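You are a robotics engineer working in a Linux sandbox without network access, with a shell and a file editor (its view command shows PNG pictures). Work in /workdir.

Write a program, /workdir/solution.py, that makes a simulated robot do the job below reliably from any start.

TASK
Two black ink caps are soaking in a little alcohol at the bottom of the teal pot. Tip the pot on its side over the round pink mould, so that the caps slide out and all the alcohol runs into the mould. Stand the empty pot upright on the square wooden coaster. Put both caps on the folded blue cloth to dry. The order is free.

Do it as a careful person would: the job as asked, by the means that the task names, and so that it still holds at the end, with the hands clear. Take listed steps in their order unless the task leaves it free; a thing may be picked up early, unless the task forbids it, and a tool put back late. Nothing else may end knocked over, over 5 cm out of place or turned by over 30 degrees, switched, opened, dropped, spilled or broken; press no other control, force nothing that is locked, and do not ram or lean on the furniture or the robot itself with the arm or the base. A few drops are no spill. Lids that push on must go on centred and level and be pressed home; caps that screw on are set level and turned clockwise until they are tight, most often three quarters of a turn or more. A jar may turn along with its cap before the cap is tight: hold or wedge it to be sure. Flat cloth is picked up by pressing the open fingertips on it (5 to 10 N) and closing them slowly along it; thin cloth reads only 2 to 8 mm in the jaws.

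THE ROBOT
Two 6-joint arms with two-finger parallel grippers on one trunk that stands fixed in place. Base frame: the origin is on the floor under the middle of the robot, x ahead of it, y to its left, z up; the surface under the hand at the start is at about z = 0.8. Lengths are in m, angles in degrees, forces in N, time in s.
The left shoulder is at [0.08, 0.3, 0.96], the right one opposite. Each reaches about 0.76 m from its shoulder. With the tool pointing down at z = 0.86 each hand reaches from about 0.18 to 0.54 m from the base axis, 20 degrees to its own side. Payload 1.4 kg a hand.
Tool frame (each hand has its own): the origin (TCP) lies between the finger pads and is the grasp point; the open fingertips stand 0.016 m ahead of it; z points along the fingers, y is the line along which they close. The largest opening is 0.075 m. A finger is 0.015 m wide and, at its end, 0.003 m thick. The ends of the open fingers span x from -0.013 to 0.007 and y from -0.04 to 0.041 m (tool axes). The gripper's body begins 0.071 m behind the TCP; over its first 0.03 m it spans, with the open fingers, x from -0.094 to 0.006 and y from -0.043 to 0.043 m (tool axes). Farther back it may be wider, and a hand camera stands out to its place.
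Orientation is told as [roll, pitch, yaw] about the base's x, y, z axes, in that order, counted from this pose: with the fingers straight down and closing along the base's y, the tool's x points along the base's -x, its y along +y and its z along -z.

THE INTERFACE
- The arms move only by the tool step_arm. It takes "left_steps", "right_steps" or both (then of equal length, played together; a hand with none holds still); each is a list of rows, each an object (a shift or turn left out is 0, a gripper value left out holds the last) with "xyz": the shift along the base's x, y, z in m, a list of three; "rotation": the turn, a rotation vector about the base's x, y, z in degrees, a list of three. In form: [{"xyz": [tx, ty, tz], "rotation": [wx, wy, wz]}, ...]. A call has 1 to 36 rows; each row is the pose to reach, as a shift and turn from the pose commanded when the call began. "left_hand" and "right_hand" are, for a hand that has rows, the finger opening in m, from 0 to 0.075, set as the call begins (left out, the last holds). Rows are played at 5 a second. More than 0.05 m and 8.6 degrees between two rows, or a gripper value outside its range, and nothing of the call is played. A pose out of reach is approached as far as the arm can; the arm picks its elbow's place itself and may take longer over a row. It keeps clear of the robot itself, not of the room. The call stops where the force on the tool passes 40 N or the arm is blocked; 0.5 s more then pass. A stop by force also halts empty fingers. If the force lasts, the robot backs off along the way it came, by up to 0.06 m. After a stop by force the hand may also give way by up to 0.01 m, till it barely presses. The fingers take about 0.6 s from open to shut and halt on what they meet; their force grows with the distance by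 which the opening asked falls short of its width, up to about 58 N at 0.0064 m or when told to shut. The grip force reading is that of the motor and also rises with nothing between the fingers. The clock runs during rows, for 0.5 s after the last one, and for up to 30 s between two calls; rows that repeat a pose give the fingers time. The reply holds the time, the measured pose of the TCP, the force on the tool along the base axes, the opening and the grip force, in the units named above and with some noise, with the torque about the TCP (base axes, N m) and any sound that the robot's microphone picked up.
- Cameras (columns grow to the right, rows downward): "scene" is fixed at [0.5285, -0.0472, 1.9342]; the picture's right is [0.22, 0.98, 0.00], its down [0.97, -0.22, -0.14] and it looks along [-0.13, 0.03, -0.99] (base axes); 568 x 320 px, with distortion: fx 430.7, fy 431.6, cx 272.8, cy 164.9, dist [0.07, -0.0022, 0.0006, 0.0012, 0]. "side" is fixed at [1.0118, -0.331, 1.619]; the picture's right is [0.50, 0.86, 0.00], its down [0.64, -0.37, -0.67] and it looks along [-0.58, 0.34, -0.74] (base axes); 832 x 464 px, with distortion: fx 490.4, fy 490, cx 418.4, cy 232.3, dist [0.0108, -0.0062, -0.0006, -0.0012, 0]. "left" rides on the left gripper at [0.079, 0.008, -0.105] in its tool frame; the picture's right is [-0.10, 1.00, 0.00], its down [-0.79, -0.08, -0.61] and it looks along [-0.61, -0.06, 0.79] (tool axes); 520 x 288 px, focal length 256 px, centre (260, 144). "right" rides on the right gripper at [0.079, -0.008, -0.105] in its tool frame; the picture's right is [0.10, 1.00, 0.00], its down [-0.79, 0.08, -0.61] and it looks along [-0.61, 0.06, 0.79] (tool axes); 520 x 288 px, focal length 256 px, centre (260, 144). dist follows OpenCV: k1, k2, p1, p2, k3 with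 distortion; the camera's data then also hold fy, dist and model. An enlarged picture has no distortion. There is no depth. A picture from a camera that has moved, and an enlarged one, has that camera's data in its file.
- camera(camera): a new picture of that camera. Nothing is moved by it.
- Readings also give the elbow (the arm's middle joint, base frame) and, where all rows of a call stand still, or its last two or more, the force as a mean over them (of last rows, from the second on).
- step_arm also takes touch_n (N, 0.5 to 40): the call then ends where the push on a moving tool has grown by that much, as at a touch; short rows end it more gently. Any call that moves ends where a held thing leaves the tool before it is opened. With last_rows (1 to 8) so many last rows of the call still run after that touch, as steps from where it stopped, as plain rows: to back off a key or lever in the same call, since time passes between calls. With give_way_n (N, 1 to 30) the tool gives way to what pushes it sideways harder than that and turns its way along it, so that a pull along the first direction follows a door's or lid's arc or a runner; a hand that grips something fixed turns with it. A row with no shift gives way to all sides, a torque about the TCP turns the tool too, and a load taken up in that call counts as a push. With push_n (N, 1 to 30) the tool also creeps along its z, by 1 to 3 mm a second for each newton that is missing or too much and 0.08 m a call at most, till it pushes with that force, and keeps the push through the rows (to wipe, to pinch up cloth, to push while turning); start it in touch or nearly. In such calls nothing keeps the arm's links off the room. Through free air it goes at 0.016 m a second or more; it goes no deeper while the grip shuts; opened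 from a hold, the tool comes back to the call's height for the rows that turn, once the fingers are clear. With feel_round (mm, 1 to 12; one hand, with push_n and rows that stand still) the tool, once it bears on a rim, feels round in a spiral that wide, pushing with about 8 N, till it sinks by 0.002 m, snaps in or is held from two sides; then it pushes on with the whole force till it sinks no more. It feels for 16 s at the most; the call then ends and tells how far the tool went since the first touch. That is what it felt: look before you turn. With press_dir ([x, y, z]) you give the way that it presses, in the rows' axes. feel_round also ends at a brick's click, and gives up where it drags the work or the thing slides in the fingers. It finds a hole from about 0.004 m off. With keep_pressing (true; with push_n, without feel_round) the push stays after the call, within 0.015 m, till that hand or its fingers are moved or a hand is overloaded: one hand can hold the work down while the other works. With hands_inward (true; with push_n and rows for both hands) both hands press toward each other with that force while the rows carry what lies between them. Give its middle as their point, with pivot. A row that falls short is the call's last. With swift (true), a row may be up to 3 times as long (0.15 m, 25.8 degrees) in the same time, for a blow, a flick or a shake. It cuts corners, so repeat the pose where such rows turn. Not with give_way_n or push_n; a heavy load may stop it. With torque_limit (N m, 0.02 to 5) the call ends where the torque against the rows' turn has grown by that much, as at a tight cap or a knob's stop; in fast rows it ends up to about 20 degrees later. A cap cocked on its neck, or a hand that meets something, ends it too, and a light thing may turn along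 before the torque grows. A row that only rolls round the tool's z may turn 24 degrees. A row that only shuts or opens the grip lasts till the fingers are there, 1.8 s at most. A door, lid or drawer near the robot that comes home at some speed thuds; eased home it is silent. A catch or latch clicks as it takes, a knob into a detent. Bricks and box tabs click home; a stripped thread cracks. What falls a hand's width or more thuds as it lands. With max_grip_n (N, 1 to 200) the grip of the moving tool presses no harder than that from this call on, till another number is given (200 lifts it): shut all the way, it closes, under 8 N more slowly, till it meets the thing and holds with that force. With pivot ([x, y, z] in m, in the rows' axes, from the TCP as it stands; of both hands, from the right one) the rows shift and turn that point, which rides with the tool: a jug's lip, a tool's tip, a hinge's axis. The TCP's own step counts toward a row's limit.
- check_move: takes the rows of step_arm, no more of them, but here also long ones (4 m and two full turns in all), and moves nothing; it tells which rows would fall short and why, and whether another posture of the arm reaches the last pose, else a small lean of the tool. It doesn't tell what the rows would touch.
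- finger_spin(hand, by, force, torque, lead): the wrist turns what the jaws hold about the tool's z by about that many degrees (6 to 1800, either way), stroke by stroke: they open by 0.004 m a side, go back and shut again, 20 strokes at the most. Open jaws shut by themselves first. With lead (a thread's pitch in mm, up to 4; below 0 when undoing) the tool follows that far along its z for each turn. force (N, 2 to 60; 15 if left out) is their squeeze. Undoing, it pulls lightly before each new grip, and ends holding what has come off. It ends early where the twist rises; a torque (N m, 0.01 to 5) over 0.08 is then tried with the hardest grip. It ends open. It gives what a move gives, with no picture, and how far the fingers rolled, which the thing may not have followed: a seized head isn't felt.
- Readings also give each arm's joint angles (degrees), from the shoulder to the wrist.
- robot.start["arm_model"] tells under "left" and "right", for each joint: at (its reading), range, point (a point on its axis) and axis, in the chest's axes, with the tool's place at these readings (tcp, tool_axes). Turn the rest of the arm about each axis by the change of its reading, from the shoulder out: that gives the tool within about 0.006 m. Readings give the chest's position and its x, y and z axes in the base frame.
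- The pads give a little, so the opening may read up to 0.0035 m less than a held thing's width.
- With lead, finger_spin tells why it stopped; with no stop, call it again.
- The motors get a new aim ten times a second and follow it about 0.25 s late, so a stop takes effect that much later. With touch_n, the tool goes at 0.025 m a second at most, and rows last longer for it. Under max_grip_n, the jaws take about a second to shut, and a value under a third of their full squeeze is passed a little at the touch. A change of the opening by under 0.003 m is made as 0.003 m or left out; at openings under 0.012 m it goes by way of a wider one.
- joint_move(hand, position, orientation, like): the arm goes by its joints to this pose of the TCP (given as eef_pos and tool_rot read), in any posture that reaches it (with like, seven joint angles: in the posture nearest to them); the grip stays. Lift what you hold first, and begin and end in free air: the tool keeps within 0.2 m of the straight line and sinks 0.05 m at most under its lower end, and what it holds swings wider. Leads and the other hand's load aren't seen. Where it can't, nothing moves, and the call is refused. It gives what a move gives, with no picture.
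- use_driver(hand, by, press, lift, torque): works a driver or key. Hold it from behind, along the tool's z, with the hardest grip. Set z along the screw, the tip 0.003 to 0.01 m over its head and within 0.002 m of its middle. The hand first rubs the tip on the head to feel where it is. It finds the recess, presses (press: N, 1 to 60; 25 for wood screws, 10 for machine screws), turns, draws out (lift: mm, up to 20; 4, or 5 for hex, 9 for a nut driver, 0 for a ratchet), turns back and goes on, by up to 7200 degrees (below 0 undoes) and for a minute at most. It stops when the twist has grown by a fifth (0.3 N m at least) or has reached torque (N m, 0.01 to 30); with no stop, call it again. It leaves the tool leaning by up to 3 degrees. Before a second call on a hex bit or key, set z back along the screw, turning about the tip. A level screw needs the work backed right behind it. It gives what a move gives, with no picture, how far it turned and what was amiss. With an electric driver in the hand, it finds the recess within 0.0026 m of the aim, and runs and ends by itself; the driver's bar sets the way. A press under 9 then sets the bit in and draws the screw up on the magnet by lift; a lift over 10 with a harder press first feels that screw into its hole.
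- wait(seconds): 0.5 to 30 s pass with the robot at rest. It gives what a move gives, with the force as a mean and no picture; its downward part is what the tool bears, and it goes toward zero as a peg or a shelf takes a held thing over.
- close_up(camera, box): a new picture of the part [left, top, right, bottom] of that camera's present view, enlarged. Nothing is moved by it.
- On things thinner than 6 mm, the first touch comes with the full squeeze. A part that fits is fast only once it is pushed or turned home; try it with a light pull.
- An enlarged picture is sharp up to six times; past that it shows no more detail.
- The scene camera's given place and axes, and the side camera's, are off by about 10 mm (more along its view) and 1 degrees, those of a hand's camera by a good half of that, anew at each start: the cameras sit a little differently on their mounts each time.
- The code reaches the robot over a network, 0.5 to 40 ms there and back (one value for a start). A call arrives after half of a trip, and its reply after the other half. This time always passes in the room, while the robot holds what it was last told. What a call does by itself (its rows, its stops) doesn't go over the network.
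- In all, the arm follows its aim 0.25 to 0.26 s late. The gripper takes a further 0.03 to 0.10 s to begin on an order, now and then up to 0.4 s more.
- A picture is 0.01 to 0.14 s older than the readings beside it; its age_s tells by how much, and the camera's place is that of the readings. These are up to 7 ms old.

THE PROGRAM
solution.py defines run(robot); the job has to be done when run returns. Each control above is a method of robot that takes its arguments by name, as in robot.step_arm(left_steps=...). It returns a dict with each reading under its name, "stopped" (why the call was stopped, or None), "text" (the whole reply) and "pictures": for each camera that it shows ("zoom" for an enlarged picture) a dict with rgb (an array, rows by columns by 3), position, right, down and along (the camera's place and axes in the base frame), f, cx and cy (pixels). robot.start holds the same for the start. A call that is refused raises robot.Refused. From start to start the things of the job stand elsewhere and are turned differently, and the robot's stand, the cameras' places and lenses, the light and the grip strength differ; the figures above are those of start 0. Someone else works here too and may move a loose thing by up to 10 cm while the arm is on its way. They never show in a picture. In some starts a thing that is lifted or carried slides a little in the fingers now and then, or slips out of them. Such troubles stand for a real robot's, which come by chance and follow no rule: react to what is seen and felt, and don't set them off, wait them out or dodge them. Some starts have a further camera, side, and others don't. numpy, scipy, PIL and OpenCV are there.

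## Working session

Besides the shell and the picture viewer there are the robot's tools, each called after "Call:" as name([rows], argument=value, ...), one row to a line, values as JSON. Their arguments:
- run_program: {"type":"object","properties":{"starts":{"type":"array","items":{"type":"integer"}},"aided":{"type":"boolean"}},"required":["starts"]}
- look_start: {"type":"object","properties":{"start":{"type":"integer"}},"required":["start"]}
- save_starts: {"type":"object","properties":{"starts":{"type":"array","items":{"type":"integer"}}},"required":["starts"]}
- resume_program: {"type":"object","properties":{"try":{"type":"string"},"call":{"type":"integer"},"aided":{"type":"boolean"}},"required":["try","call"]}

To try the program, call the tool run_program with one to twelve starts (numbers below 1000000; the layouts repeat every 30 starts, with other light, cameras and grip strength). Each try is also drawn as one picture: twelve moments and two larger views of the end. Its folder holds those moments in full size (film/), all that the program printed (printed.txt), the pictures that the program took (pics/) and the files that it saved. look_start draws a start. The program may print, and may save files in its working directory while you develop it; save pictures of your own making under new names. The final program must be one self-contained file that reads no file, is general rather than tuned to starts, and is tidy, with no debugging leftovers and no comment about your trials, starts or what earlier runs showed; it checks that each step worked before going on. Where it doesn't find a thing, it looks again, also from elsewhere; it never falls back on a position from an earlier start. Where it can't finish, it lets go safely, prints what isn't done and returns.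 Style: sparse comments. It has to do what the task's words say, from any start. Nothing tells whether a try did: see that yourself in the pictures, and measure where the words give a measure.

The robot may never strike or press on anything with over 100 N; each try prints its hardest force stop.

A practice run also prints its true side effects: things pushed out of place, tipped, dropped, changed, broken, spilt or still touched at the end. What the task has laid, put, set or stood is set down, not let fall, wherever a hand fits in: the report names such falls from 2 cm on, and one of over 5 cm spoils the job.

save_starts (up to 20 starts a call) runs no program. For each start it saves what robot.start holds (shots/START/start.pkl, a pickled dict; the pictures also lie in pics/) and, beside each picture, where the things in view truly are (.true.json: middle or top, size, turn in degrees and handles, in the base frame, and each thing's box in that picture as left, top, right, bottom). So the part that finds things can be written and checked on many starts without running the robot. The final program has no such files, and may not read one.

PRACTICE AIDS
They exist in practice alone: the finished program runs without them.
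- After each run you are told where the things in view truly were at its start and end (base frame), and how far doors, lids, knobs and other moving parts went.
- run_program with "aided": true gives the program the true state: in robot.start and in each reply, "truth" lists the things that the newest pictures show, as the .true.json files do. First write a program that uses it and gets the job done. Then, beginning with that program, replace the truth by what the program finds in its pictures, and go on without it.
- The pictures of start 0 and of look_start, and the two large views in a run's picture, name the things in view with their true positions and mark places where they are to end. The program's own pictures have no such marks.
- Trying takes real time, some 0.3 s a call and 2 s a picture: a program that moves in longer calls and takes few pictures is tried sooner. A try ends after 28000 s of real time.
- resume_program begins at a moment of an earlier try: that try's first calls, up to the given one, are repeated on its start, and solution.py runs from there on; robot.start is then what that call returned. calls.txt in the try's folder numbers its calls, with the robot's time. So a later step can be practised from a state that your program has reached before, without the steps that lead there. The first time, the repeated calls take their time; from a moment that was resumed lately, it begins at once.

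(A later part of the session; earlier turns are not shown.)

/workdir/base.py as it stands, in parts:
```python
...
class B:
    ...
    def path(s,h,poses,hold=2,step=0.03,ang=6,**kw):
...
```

Call:
run_program(starts=[0,1,2,3], aided=true)

```text
start 0: the program ran to its end; ended at 30 s after 28 calls; force stops 0; side effects: none; picture: runs/005_start0/film.png
truly, at the start (base frame, m): tool pot middle [0.53, -0.05, 0.837], turned -90.0 degrees; coaster mould middle [0.466, 0.088, 0.807], turned -92.0 degrees; wooden coaster middle [0.565, -0.3, 0.806], turned 6.0 degrees; ink bottle cap middle [0.53, -0.063, 0.821], turned -90.0 degrees; folded cleaning cloth middle [0.468, 0.376, 0.81], turned -128.0 degrees; ink bottle cap middle [0.53, -0.037, 0.821], turned -90.0 degrees; ink bottle cap middle [0.665, -0.346, 0.873], turned -86.0 degrees; white ink bottle middle [0.665, -0.346, 0.843], turned -86.0 degrees; mixing cup middle [0.665, 0.37, 0.833], turned -94.0 degrees; ink bottle cap middle [0.661, -0.401, 0.873], turned -71.0 degrees; teal ink bottle middle [0.661, -0.401, 0.843], turned -71.0 degrees; ink bottle cap middle [0.661, -0.458, 0.873], turned -70.0 degrees; blue ink bottle middle [0.661, -0.458, 0.843], turned -70.0 degrees; mixing cup middle [0.675, 0.455, 0.833], turned -108.0 degrees; ink bottle cap middle [0.663, -0.519, 0.873], turned -89.0 degrees; purple ink bottle middle [0.663, -0.519, 0.843], turned -89.0 degrees
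truly, at the end (base frame, m): tool pot middle [0.53, -0.05, 0.837], turned -90.0 degrees; coaster mould middle [0.522, 0.056, 0.807], turned -92.0 degrees; wooden coaster middle [0.565, -0.3, 0.806], turned 6.0 degrees; ink bottle cap middle [0.53, -0.063, 0.821], turned -90.0 degrees; folded cleaning cloth middle [0.468, 0.376, 0.81], turned -128.0 degrees; ink bottle cap middle [0.53, -0.037, 0.821], turned -90.0 degrees; black tumbler middle [0.8, -0.065, 0.895], turned 90.0 degrees; ink bottle cap middle [0.665, -0.346, 0.873], turned -86.0 degrees; white ink bottle middle [0.665, -0.346, 0.843], turned -86.0 degrees; turner arm middle [0.8, 0.045, 0.896], turned 90.0 degrees; cup turner middle [0.799, 0.133, 0.869], turned -90.0 degrees; mixing cup middle [0.665, 0.37, 0.833], turned -94.0 degrees; parchment sheet middle [0.815, -0.111, 0.801], its own corners [[0.652, 0.072, 0.8], [0.674, -0.312, 0.805], [0.979, -0.294, 0.805], [0.956, 0.09, 0.8]], 100% lying open; drive socket middle [0.8, 0.203, 0.896], turned to 0.0 degrees (shut 0.0, open 360.0); ink bottle cap middle [0.661, -0.401, 0.873], turned -71.0 degrees; teal ink bottle middle [0.661, -0.401, 0.843], turned -71.0 degrees
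truly, parts that move: turner switch turns from -12 (shut) to 12 (open) degrees: -12 at the start, -12 to -12 on the way, -12 at the end; drive socket turns from 0 (shut) to 360 (open) degrees: 0 at the start, 0 to 0 on the way, 0 at the end
right err [-2.7  0.1 -7. ] [-0.1  0.8  0.1] F [-0.1, -0.2, -1.7] w 0.0751 [0.4, 24.8, 0.0, 84.1, 72.0, 90.5, -0.2]
left err [-1.  -0.2 -5.2] [ 0.   0.9 -0.1] F [-0.7, 1.1, -1.9] w 0.0751 [-0.3, 25.2, 0.0, 82.9, 72.5, 90.4, -0.3]
right err [ 1.5 -0.2  8.2] [ 1.  -0.9 -0.5] F [-6.3, -3.7, -2.4] w 0.0751 [27.7, 44.1, 0.0, 45.5, 74.1, 89.6, 0.3]
right err [ 0.5 -0.5  1.3] [ 0.  -0.1  0.2] F [-5.4, -3.8, -2.6] w 0.0751 [27.9, 45.0, 0.0, 45.4, 74.4, 89.9, -0.3]
right err [ 2.2  0.5 -4.7] [-0.8  0.8 -0.3] F [4.5, 1.7, -0.3] w 0.0751 [28.1, 6.6, 0.0, 128.2, -8.6, 90.5, 0.0]
right err [-0.2 -0.6 -0.6] [-0.3  0.2 -0.2] F [2.3, 1.8, -0.6] w 0.0751 [28.0, 5.3, 0.0, 129.2, -9.2, 90.2, -0.1]
right err [-1.  -0.9  7. ] [ 0.5 -1.2 -0.1] F [0.0, -0.6, 2.5] w 0.0751 [28.0, 13.0, 0.0, 133.2, -22.5, 90.1, 0.0]
right err [-2.6 -1.  -4.9] [-0.2  0.6  0.2] F [-3.2, -1.8, 0.0] w 0.0751 [28.0, 14.8, 0.0, 132.7, -21.9, 89.9, 0.0]
right err [0.1 1.2 2.7] [ 0.2 -0.2  0.2] F [-3.0, -1.4, 0.7] w 0.0751 [28.1, 21.0, 0.0, 125.3, -21.6, 89.9, 0.0]
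right err [0.1 0.6 0.4] [0.1 0.  0.1] F [-1.2, -2.0, 1.5] w 0.0751 [28.1, 21.4, 0.0, 125.3, -21.7, 89.9, 0.0]
left err [1.3 0.8 6.4] [-0.7 -0.8  0.5] F [-5.5, 3.6, -2.3] w 0.0751 [27.3, 35.8, 0.0, 64.2, 69.1, 89.8, 0.3]
left err [0.9 0.1 3.4] [-0.5 -0.4  0. ] F [-0.1, 1.1, 1.6] w 0.0751 [27.4, 36.3, 0.0, 64.2, 69.0, 89.8, -0.1]
left err [-1.  -1.  -9.4] [ 1.   1.3 -0.1] F [4.3, -2.9, -0.2] w 0.0751 [27.8, 32.4, 0.0, 88.5, 35.7, 90.3, 0.1]
left err [-0.9 -0.4 -0.5] [ 0.3 -0.  -0. ] F [4.4, -2.7, 0.5] w 0.0751 [27.7, 30.5, 0.0, 89.7, 34.9, 90.3, 0.1]
left err [-0.2  1.7 -1. ] [-0.5  0.8 -0. ] F [4.7, -3.0, -1.1] w 0.0751 [31.7, 30.0, 0.0, 96.9, 28.6, 90.9, -45.9]
left err [-1.4 -0.6 -0.4] [-0.3  0.2 -0.4] F [4.4, -1.6, -1.2] w 0.0751 [32.2, 29.7, 0.0, 97.3, 28.1, 91.6, -45.9]
left err [ 0.4 -0.1 -0.1] [ 1.7  0.8 -0.1] F [-2.6, 0.8, -1.1] w 0.0751 [23.4, 30.9, 0.0, 94.8, 30.8, 89.4, 45.5]
left err [ 0.3 -0.6  1.1] [-0.2 -0.  -0. ] F [1.8, -1.0, -1.2] w 0.0751 [22.9, 29.8, 0.0, 96.8, 28.4, 88.0, 45.8]

start 1: the program ran to its end; ended at 31 s after 28 calls; force stops 0; side effects: none; picture: runs/005_start1/film.png
truly, at the start (base frame, m): tool pot middle [0.43, -0.05, 0.837], turned -90.0 degrees; coaster mould middle [0.411, 0.06, 0.807], turned -178.0 degrees; wooden coaster middle [0.444, -0.211, 0.806], turned 172.0 degrees; ink bottle cap middle [0.43, -0.063, 0.821], turned -90.0 degrees; folded cleaning cloth middle [0.38, 0.387, 0.81], turned -47.0 degrees; ink bottle cap middle [0.565, -0.346, 0.873], turned -86.0 degrees; white ink bottle middle [0.565, -0.346, 0.843], turned -86.0 degrees; mixing cup middle [0.565, 0.37, 0.833], turned -94.0 degrees; ink bottle cap middle [0.561, -0.401, 0.873], turned -71.0 degrees; teal ink bottle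 middle [0.561, -0.401, 0.843], turned -71.0 degrees; ink bottle cap middle [0.561, -0.458, 0.873], turned -70.0 degrees; blue ink bottle middle [0.561, -0.458, 0.843], turned -70.0 degrees; mixing cup middle [0.575, 0.455, 0.833], turned -108.0 degrees; red ink bottle middle [0.647, -0.373, 0.843], turned -89.0 degrees; ink bottle cap middle [0.563, -0.519, 0.873], turned -89.0 degrees; ink bottle cap middle [0.646, -0.429, 0.873], turned -69.0 degrees
truly, at the end (base frame, m): tool pot middle [0.43, -0.05, 0.837], turned -90.0 degrees; coaster mould middle [0.411, 0.06, 0.807], turned -178.0 degrees; wooden coaster middle [0.444, -0.211, 0.806], turned 172.0 degrees; ink bottle cap middle [0.43, -0.063, 0.821], turned -90.0 degrees; folded cleaning cloth middle [0.38, 0.387, 0.81], turned -47.0 degrees; turner arm middle [0.7, 0.045, 0.896], turned 90.0 degrees; cup turner middle [0.699, 0.133, 0.869], turned -90.0 degrees; ink bottle cap middle [0.565, -0.346, 0.873], turned -86.0 degrees; white ink bottle middle [0.565, -0.346, 0.843], turned -86.0 degrees; black tumbler middle [0.7, -0.065, 0.895], turned 90.0 degrees; drive socket middle [0.7, 0.203, 0.896], turned to 0.0 degrees (shut 0.0, open 360.0); parchment sheet middle [0.715, -0.111, 0.801], its own corners [[0.552, 0.072, 0.8], [0.574, -0.312, 0.805], [0.879, -0.294, 0.805], [0.856, 0.09, 0.8]], 100% lying open; mixing cup middle [0.565, 0.37, 0.833], turned -94.0 degrees; turner switch middle [0.7, 0.254, 0.941], turned to -12.0 degrees (shut -12.0, open 12.0); ink bottle cap middle [0.561, -0.401, 0.873], turned -71.0 degrees; teal ink bottle middle [0.561, -0.401, 0.843], turned -71.0 degrees
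truly, parts that move: turner switch turns from -12 (shut) to 12 (open) degrees: -12 at the start, -12 to -12 on the way, -12 at the end; drive socket turns from 0 (shut) to 360 (open) degrees: 0 at the start, 0 to 0 on the way, 0 at the end
right err [-0.8 -0.4 -6. ] [-0.   0.7 -0.1] F [0.7, -0.9, -0.9] w 0.075 [-0.3, 25.1, 0.0, 83.4, 71.9, 90.2, -0.3]
left err [-1.5 -0.3 -5.5] [-0.  1. -0.] F [-0.2, -0.5, -2.1] w 0.075 [-0.3, 25.0, 0.0, 82.8, 73.0, 89.6, -0.3]
right err [-0.1 -1.5  7.7] [ 0.5 -0.5 -0.1] F [-2.2, -1.6, -1.3] w 0.075 [33.8, 20.0, 0.0, 83.1, 61.1, 89.8, -0.1]
right err [1.7 0.8 2. ] [ 0.4 -0.4  0.2] F [0.3, -1.8, 1.0] w 0.075 [33.9, 20.9, 0.0, 83.1, 60.4, 89.8, -0.2]
right err [-0.2  1.1 -4.8] [-0.8  0.7 -0.4] F [3.0, 2.2, 1.2] w 0.075 [34.6, -13.2, 0.0, 146.7, -7.4, 90.9, 0.3]
right err [-0.5  1.2 -0.2] [0.  0.1 0. ] F [0.6, 1.9, 1.0] w 0.075 [34.2, -14.4, 0.0, 147.0, -7.5, 90.1, 0.2]
right err [ 1.7 -0.3  3.5] [ 0.5 -0.5 -0.1] F [-0.5, 1.3, 1.7] w 0.075 [33.7, -3.1, 0.0, 151.8, -24.4, 89.7, -0.1]
right err [-0.  -0.9 -1.3] [ 0.1 -0.2  0.2] F [-1.0, 0.0, 2.5] w 0.075 [33.9, -2.4, 0.0, 152.3, -25.1, 89.7, -0.3]
right err [-4.6 -3.5 -3.2] [-0.4  0.6  0.3] F [-1.9, -2.8, 0.4] w 0.075 [33.9, 5.6, 0.0, 147.1, -26.9, 89.6, -0.2]
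right err [0.2 1.7 1.2] [-0.2 -0.2 -0.1] F [-1.5, -2.9, 1.3] w 0.075 [34.5, 5.9, 0.0, 145.9, -26.9, 90.6, 0.0]
left err [-0.4  0.5  6.4] [-0.7 -0.4  0.3] F [-3.3, 2.3, -0.8] w 0.075 [34.2, 27.3, 0.0, 77.3, 64.7, 89.6, 0.1]
left err [0.9 0.7 2. ] [-0.  -0.4  0.2] F [-2.1, 1.9, -0.8] w 0.075 [34.3, 28.0, 0.0, 77.3, 64.4, 90.2, 0.1]
left err [ 0.5 -0.3 -7.2] [ 0.6  0.8 -0. ] F [3.3, -1.5, 0.0] w 0.075 [34.3, 25.1, 0.0, 99.3, 31.5, 89.9, 0.0]
left err [ 0.8  0.4 -0.5] [ 0.1 -0.2 -0.2] F [3.8, -2.1, -0.2] w 0.075 [34.3, 23.7, 0.0, 100.0, 31.2, 90.1, -0.2]
left err [-0.9 -0.3  0.6] [-0.6  0.6  0.1] F [3.0, -2.0, -0.7] w 0.075 [39.2, 23.3, 0.0, 106.6, 25.3, 91.4, -45.1]
left err [ 0.2 -0.3  1.2] [-0.1 -0.1  0.1] F [3.2, -2.2, -1.2] w 0.075 [39.4, 23.3, 0.0, 106.8, 24.9, 92.1, -45.3]
left err [-1.5 -0.4 -1.6] [ 1.2  0.1 -1. ] F [1.7, -1.7, -0.4] w 0.075 [29.8, 24.0, 0.0, 106.0, 25.9, 88.6, 44.5]
left err [-0.3 -0.1 -0.4] [0.4 0.2 0.1] F [3.6, -3.5, -1.6] w 0.075 [29.5, 23.6, 0.0, 106.5, 25.3, 88.2, 45.6]

start 2: the program ran to its end; ended at 31 s after 28 calls; force stops 0; side effects: none; picture: runs/005_start2/film.png
truly, at the start (base frame, m): tool pot middle [0.48, -0.05, 0.837], turned -90.0 degrees; coaster mould middle [0.403, 0.089, 0.807], turned -5.0 degrees; wooden coaster middle [0.483, -0.204, 0.806], turned -1.0 degrees; ink bottle cap middle [0.48, -0.063, 0.821], turned -90.0 degrees; folded cleaning cloth middle [0.407, 0.316, 0.81], turned -1.0 degrees; ink bottle cap middle [0.48, -0.037, 0.821], turned -90.0 degrees; ink bottle cap middle [0.615, -0.346, 0.873], turned -86.0 degrees; white ink bottle middle [0.615, -0.346, 0.843], turned -86.0 degrees; mixing cup middle [0.615, 0.37, 0.833], turned -94.0 degrees; ink bottle cap middle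 [0.611, -0.401, 0.873], turned -71.0 degrees; teal ink bottle middle [0.611, -0.401, 0.843], turned -71.0 degrees; ink bottle cap middle [0.611, -0.458, 0.873], turned -70.0 degrees; blue ink bottle middle [0.611, -0.458, 0.843], turned -70.0 degrees; mixing cup middle [0.625, 0.455, 0.833], turned -108.0 degrees; ink bottle cap middle [0.613, -0.519, 0.873], turned -89.0 degrees; red ink bottle middle [0.697, -0.373, 0.843], turned -89.0 degrees
truly, at the end (base frame, m): tool pot middle [0.48, -0.05, 0.837], turned -90.0 degrees; coaster mould middle [0.403, 0.089, 0.807], turned -5.0 degrees; wooden coaster middle [0.483, -0.204, 0.806], turned -1.0 degrees; ink bottle cap middle [0.48, -0.063, 0.821], turned -90.0 degrees; folded cleaning cloth middle [0.407, 0.316, 0.81], turned -1.0 degrees; ink bottle cap middle [0.48, -0.037, 0.821], turned -90.0 degrees; white ink bottle middle [0.615, -0.346, 0.843], turned -86.0 degrees; ink bottle cap middle [0.615, -0.346, 0.873], turned -86.0 degrees; black tumbler middle [0.75, -0.065, 0.895], turned 90.0 degrees; turner arm middle [0.75, 0.045, 0.896], turned 90.0 degrees; parchment sheet middle [0.765, -0.111, 0.801], its own corners [[0.602, 0.072, 0.8], [0.624, -0.312, 0.805], [0.929, -0.294, 0.805], [0.906, 0.09, 0.8]], 100% lying open; mixing cup middle [0.615, 0.37, 0.833], turned -94.0 degrees; cup turner middle [0.749, 0.133, 0.869], turned -90.0 degrees; teal ink bottle middle [0.611, -0.401, 0.843], turned -71.0 degrees; ink bottle cap middle [0.611, -0.401, 0.873], turned -71.0 degrees; drive socket middle [0.75, 0.203, 0.896], turned to 0.0 degrees (shut 0.0, open 360.0)
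truly, parts that move: turner switch turns from -12 (shut) to 12 (open) degrees: -12 at the start, -12 to -12 on the way, -12 at the end; drive socket turns from 0 (shut) to 360 (open) degrees: 0 at the start, 0 to 0 on the way, 0 at the end
right err [-1.4  0.6 -5.4] [-0.   0.8  0.1] F [-0.8, -0.4, -1.3] w 0.075 [0.4, 25.0, 0.0, 83.4, 72.0, 90.4, -0.2]
left err [-1.5  0.1 -5.7] [ 0.   0.8 -0. ] F [0.8, -0.2, -1.8] w 0.075 [0.3, 25.0, 0.0, 83.4, 72.4, 90.2, -0.3]
right err [-0.8 -2.   7.1] [ 0.8 -0.6 -0.4] F [-4.2, -3.1, -1.4] w 0.075 [30.4, 30.0, 0.0, 68.8, 65.3, 89.7, 0.1]
right err [ 1.4 -0.   0.6] [ 0.1 -0.2 -0.2] F [-3.2, -2.4, -0.9] w 0.075 [30.7, 31.4, 0.0, 68.0, 65.3, 90.0, 0.1]
right err [ 1.3  1.  -3.7] [-1.1  0.6 -0.1] F [2.3, 1.6, -0.3] w 0.075 [31.1, -3.0, 0.0, 137.9, -8.8, 90.7, -0.2]
right err [-0.9  0.3 -1.3] [-0.1 -0.3  0.1] F [3.2, 2.1, -0.7] w 0.075 [31.0, -4.2, 0.0, 139.3, -10.2, 90.2, -0.1]
right err [1.  1.6 6.2] [ 0.3 -0.7  0.2] F [-1.7, -0.3, 1.8] w 0.075 [30.9, 5.4, 0.0, 142.3, -23.5, 90.1, -0.1]
right err [ 0.2  0.  -0.4] [ 0.4 -0.2 -0. ] F [-0.8, 0.1, 2.8] w 0.075 [30.7, 6.4, 0.0, 142.8, -24.6, 89.9, 0.2]
right err [-2.  -0.9 -0.9] [0.1 0.2 0.1] F [-2.9, -1.4, 1.6] w 0.075 [30.7, 13.6, 0.0, 136.8, -25.2, 89.8, 0.1]
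right err [ 0.4 -0.3 -1.3] [ 0.1  0.2 -0. ] F [-3.3, -1.7, 0.5] w 0.075 [30.6, 14.1, 0.0, 136.2, -25.1, 89.8, 0.1]
left err [-2.   1.7  7.1] [-0.7 -0.2  0. ] F [-3.1, 2.2, -1.1] w 0.075 [31.3, 21.7, 0.0, 85.3, 62.5, 89.5, -0.1]
left err [ 0.7  0.5 -0.2] [ 0.1 -0.3 -0. ] F [-2.5, 2.7, -0.6] w 0.075 [31.6, 22.8, 0.0, 85.3, 61.7, 90.3, -0.1]
left err [ 1.8 -1.  -5.8] [0.4 0.5 0.1] F [3.1, -1.4, -0.1] w 0.075 [31.6, 20.6, 0.0, 105.5, 29.6, 90.1, 0.1]
left err [ 1.3 -1.   0.1] [-0.  -0.2  0.1] F [3.9, -1.5, -0.3] w 0.075 [31.7, 19.3, 0.0, 106.0, 29.5, 90.2, 0.2]
left err [ 0.  -0.1  2.5] [-0.5  0.5  0.1] F [2.8, -1.9, 0.4] w 0.075 [36.7, 18.9, 0.0, 112.5, 23.8, 91.5, -45.0]
left err [-1.3  0.4 -0.8] [-0.2  0.1 -0.1] F [3.3, -1.7, 0.5] w 0.075 [36.9, 18.9, 0.0, 113.4, 22.8, 92.0, -45.2]
left err [ 0.5 -0.9 -1.4] [ 1.3  0.5 -0.9] F [1.4, -1.2, -0.5] w 0.075 [26.7, 20.1, 0.0, 111.5, 24.5, 88.5, 44.4]
left err [-0.1  0.7 -0.3] [-0.  -0.   0.3] F [3.0, -2.2, -0.2] w 0.075 [26.2, 19.0, 0.0, 113.2, 22.9, 87.9, 45.4]

start 3: the program ran to its end; ended at 31 s after 28 calls; force stops 0; side effects: none; picture: runs/005_start3/film.png
truly, at the start (base frame, m): tool pot middle [0.53, -0.1, 0.837], turned -90.0 degrees; coaster mould middle [0.46, 0.006, 0.807], turned -3.0 degrees; wooden coaster middle [0.475, -0.245, 0.806], turned 103.0 degrees; ink bottle cap middle [0.53, -0.113, 0.821], turned -90.0 degrees; folded cleaning cloth middle [0.477, 0.246, 0.81], turned 14.0 degrees; ink bottle cap middle [0.53, -0.087, 0.821], turned -90.0 degrees; mixing cup middle [0.665, 0.32, 0.833], turned -94.0 degrees; ink bottle cap middle [0.665, -0.396, 0.873], turned -86.0 degrees; white ink bottle middle [0.665, -0.396, 0.843], turned -86.0 degrees; ink bottle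 cap middle [0.661, -0.451, 0.873], turned -71.0 degrees; mixing cup middle [0.675, 0.405, 0.833], turned -108.0 degrees; teal ink bottle middle [0.661, -0.451, 0.843], turned -71.0 degrees; ink bottle cap middle [0.661, -0.508, 0.873], turned -70.0 degrees; blue ink bottle middle [0.661, -0.508, 0.843], turned -70.0 degrees; red ink bottle middle [0.747, -0.423, 0.843], turned -89.0 degrees; ink bottle cap middle [0.663, -0.569, 0.873], turned -89.0 degrees
truly, at the end (base frame, m): tool pot middle [0.53, -0.1, 0.837], turned -90.0 degrees; coaster mould middle [0.46, 0.006, 0.807], turned -3.0 degrees; wooden coaster middle [0.475, -0.245, 0.806], turned 103.0 degrees; ink bottle cap middle [0.53, -0.113, 0.821], turned -90.0 degrees; folded cleaning cloth middle [0.477, 0.246, 0.81], turned 14.0 degrees; ink bottle cap middle [0.53, -0.087, 0.821], turned -90.0 degrees; white ink bottle middle [0.665, -0.396, 0.843], turned -86.0 degrees; ink bottle cap middle [0.665, -0.396, 0.873], turned -86.0 degrees; black tumbler middle [0.8, -0.115, 0.895], turned 90.0 degrees; turner arm middle [0.8, -0.005, 0.896], turned 90.0 degrees; parchment sheet middle [0.815, -0.161, 0.801], its own corners [[0.652, 0.022, 0.8], [0.674, -0.362, 0.805], [0.979, -0.344, 0.805], [0.956, 0.04, 0.8]], 100% lying open; cup turner middle [0.799, 0.083, 0.869], turned -90.0 degrees; teal ink bottle middle [0.661, -0.451, 0.843], turned -71.0 degrees; ink bottle cap middle [0.661, -0.451, 0.873], turned -71.0 degrees; drive socket middle [0.8, 0.153, 0.896], turned to 0.0 degrees (shut 0.0, open 360.0); mixing cup middle [0.665, 0.32, 0.833], turned -94.0 degrees
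truly, parts that move: drive socket turns from 0 (shut) to 360 (open) degrees: 0 at the start, 0 to 0 on the way, 0 at the end
right err [-1.2 -0.1 -5.7] [-0.  1. -0.] F [0.8, 0.4, -1.8] w 0.0751 [-0.3, 25.2, 0.0, 83.1, 72.1, 90.5, -0.2]
left err [-1.6  0.2 -6.1] [ 0.   0.9 -0. ] F [-0.6, 0.0, -1.5] w 0.0751 [-0.1, 25.1, 0.0, 83.3, 72.5, 90.4, -0.3]
right err [ 1.9 -1.   8.2] [ 0.6 -1.1 -0.4] F [-6.2, -3.1, -2.9] w 0.0751 [22.8, 36.8, 0.0, 57.8, 69.2, 90.0, 0.2]
right err [ 0.9 -0.4  2.2] [ 0.1 -0.6  0.1] F [-6.9, -4.2, -2.8] w 0.0751 [23.0, 37.1, 0.0, 58.7, 68.6, 90.0, -0.2]
right err [-0.6  1.  -7.1] [-0.9  1.5 -0.1] F [2.9, 1.9, 0.5] w 0.0751 [23.4, 2.0, 0.0, 133.3, -8.7, 90.4, 0.0]
right err [-0.8  0.4 -0.6] [-0.1 -0.1  0.3] F [3.6, 2.3, -0.1] w 0.0751 [23.1, 0.6, 0.0, 134.4, -10.1, 89.9, -0.2]
right err [1.5 0.6 8.1] [ 0.4 -1.   0.2] F [-1.0, 0.4, 2.6] w 0.0751 [23.0, 9.3, 0.0, 137.4, -22.9, 89.9, -0.2]
right err [ 0.   0.6 -0.8] [ 0.2 -0.  -0.1] F [-0.3, -0.7, 1.7] w 0.0751 [23.1, 10.7, 0.0, 137.6, -23.4, 90.0, 0.2]
right err [-3.2 -1.1 -1.6] [ 0.   0.2 -0.1] F [-3.4, -1.7, 0.9] w 0.0751 [23.0, 17.4, 0.0, 131.7, -23.9, 89.9, 0.1]
right err [ 0.3  0.3 -0.5] [0.1 0.  0. ] F [-3.0, -0.6, 0.8] w 0.0751 [23.0, 17.8, 0.0, 130.8, -23.7, 89.9, 0.1]
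left err [-0.  -0.9  8.8] [-1.  -0.9  0.1] F [-5.4, 3.6, -2.1] w 0.0751 [36.3, 48.4, 0.0, 42.0, 78.3, 89.8, 0.1]
left err [ 0.2 -0.3  1.1] [-0.2 -0.2  0.1] F [-4.0, 3.5, -0.1] w 0.0751 [36.3, 49.5, 0.0, 41.9, 78.4, 90.0, 0.1]
left err [ 2.9 -1.2 -2.2] [ 0.1 -0.1 -0. ] F [3.4, -1.3, 2.2] w 0.0751 [36.3, 40.1, 0.0, 74.5, 40.4, 90.0, -0.1]
left err [ 0.   1.1 -4.8] [0.4 0.3 0.2] F [4.8, -2.6, 0.3] w 0.0751 [36.3, 39.7, 0.0, 75.7, 40.1, 90.2, 0.1]
left err [-3.1  2.9 -4.2] [0.7 0.8 0.4] F [4.1, -3.2, 0.3] w 0.0751 [40.6, 38.3, 0.0, 84.1, 33.8, 92.1, -45.7]
left err [-0.3  0.8 -0.1] [ 0.3 -0.1 -0.2] F [0.6, -0.5, -1.2] w 0.0751 [40.6, 37.8, 0.0, 84.3, 33.0, 92.0, -46.4]
left err [ 2.7 -1.9 14.9] [ 0.3 -1.2 -0.4] F [1.5, 0.2, 1.7] w 0.0751 [32.4, 36.9, 0.0, 82.2, 35.1, 89.0, 45.6]
left err [-0.5 -0.5 -2.4] [ 0.4 -0.   0.4] F [-0.4, 1.1, 1.4] w 0.0751 [32.3, 38.1, 0.0, 84.2, 33.0, 88.8, 46.6]
```

```bash
cd /workdir; cat > mont.py <<'E'
import sys,pickle,numpy as np,cv2
def mont(ims,cols,out='pics/a.png',w=None):
    h0,w0=ims[0].shape[:2]
    if w: h0=int(h0*w/w0); w0=w
    ims=[cv2.resize(i,(w0,h0),interpolation=cv2.INTER_AREA) for i in ims]
    while len(ims)%cols: ims.append(0*ims[0])
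    cv2.imwrite(out,np.vstack([np.hstack(ims[i:i+cols]) for i in range(0,len(ims),cols)])[...,::-1])
if __name__=='__main__':
    L=pickle.load(open(sys.argv[1],'rb'))
    mont([l['pic']['rgb'] for l in L if len(sys.argv)<4 or l['cam'] in sys.argv[3:]],int(sys.argv[2]))
E
python3 - <<'E'
import pickle,sys
sys.path.insert(0,'/workdir')
from mont import mont
L=pickle.load(open('/workdir/runs/005_start2/log.pkl','rb'))
mont([l['pic']['rgb'] for l in L[1:]],3,'/workdir/pics/a.png')
E
```

```text
(no output)
```

View /workdir/pics/a.png

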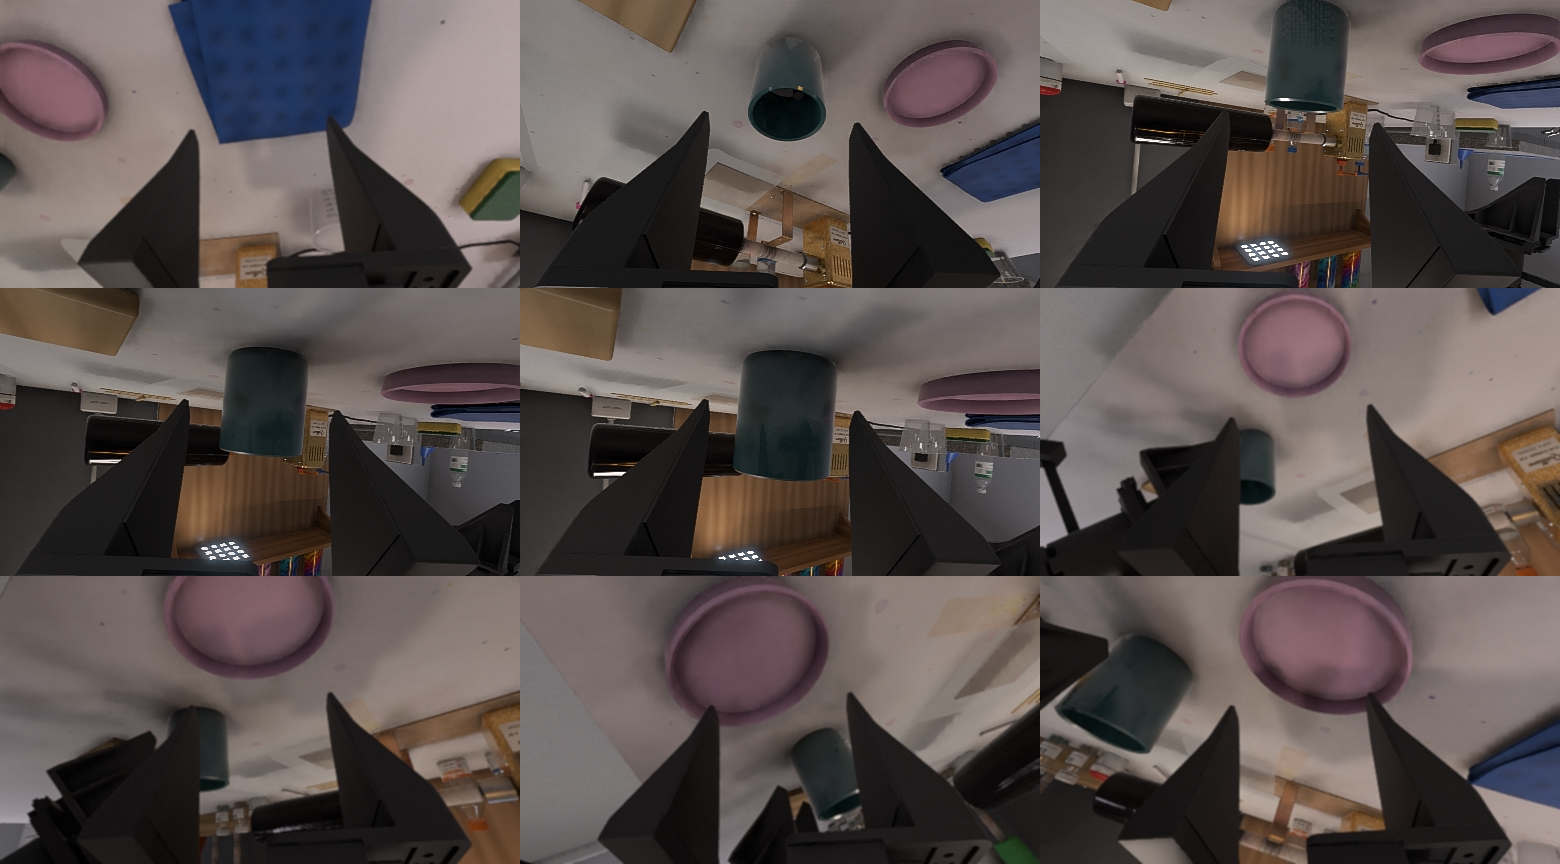

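```bash
cd /workdir; cat > cs.py <<'E'
import pickle,json,numpy as np,cv2
def project(c,p):
    d=np.asarray(p,float)-c['position']; z=d@c['along']
    x,y=d@c['right']/z,d@c['down']/z
    if 'dist' in c:
        k1,k2,p1,p2,k3=c['dist']; r=x*x+y*y; g=1+r*(k1+r*(k2+r*k3))
        x,y=x*g+2*p1*x*y+p2*(r+2*x*x),y*g+p1*(r+2*y*y)+2*p2*x*y
    return np.stack([c['cx']+c['f']*x,c['cy']+c.get('fy',c['f'])*y],-1)
from mont import mont
ims=[];pts=[]
models=set()
for s in range(40):
    st=pickle.load(open(f'shots/{s}/start.pkl','rb'))
    for cam in['scene','side']:
        c=st['pictures'][cam]; models.add((c.get('model'),len(c.get('dist',[]))))
        X,Y=np.meshgrid(np.arange(0.72,0.22,-0.0025),np.arange(0.55,-0.45,-0.0025),indexing='ij')
        uv=project(c,np.stack([X,Y,0*X+0.81],-1)).astype(np.float32)
        top=cv2.remap(c['rgb'],uv[...,0],uv[...,1],cv2.INTER_LINEAR)
        ims.append(top)
        f=top.astype(float)+4
        ok=f.min(-1)>60
        ch=np.stack([np.log(f[...,0]/f[...,1]),np.log(f[...,2]/f[...,1]),np.log(f[...,1])],-1)
        w=np.median(ch[ok],0)
        T=json.load(open(f'shots/{s}/pics/000_{cam}.true.json'))['things']
        f=cv2.GaussianBlur(c['rgb'],(3,3),0).astype(float)+4
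        ch=np.stack([np.log(f[...,0]/f[...,1]),np.log(f[...,2]/f[...,1]),np.log(f[...,1])],-1)-w
        row=[s,cam,w.round(2)]
        for n in['tool pot','coaster mould','wooden coaster','folded cleaning cloth']:
            t=[t for t in T if t['name']==n and 'box' in t]
            if not t: continue
            l,tp,r,b=t[0]['box']; cx,cy=(l+r)//2,(tp+b)//2; k=max(2,min(r-l,b-tp)//4)
            p=ch[max(cy-k,0):cy+k,max(cx-k,0):cx+k].reshape(-1,3)
            if len(p): pts.append((n,np.median(p,0),w,np.linalg.norm(project(c,t[0]['centre'])-[cx,cy])))
print(models)
for n in['tool pot','coaster mould','wooden coaster','folded cleaning cloth']:
    a=np.array([p[1] for p in pts if p[0]==n]); print(n,len(a)); print(np.percentile(a,[0,5,15,50,85,95,100],axis=0).T.round(2))
a=np.array([p[2] for p in pts]); print(np.percentile(a,[0,5,50,95,100],axis=0).T.round(2))
mont(ims[:40],4,w=360)
E
python3 cs.py
```

```text
{('radial', 5)}
tool pot 80
[[-0.3  -0.28 -0.26 -0.22 -0.11 -0.07 -0.04]
 [-0.03 -0.02 -0.01  0.02  0.04  0.05  0.09]
 [-1.84 -1.52 -1.41 -1.25 -0.86 -0.71 -0.65]]
coaster mould 80
[[ 0.13  0.2   0.22  0.24  0.26  0.26  0.29]
 [ 0.02  0.1   0.11  0.12  0.14  0.14  0.15]
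 [-0.83 -0.36 -0.3  -0.25 -0.2  -0.16 -0.12]]
wooden coaster 80
[[ 0.04  0.12  0.14  0.16  0.18  0.19  0.2 ]
 [-0.35 -0.35 -0.33 -0.31 -0.26 -0.24 -0.06]
 [-1.21 -0.43 -0.38 -0.33 -0.29 -0.23 -0.21]]
folded cleaning cloth 80
[[-0.51 -0.49 -0.47 -0.43 -0.3  -0.03  0.02]
 [-0.01  0.09  0.45  0.52  0.55  0.56  0.59]
 [-1.46 -1.2  -1.05 -0.96 -0.89 -0.86 -0.7 ]]
[[-0.03  0.    0.05  0.1   0.15]
 [-0.09 -0.09 -0.04  0.    0.03]
 [ 4.66  4.73  4.88  5.09  5.19]]
```

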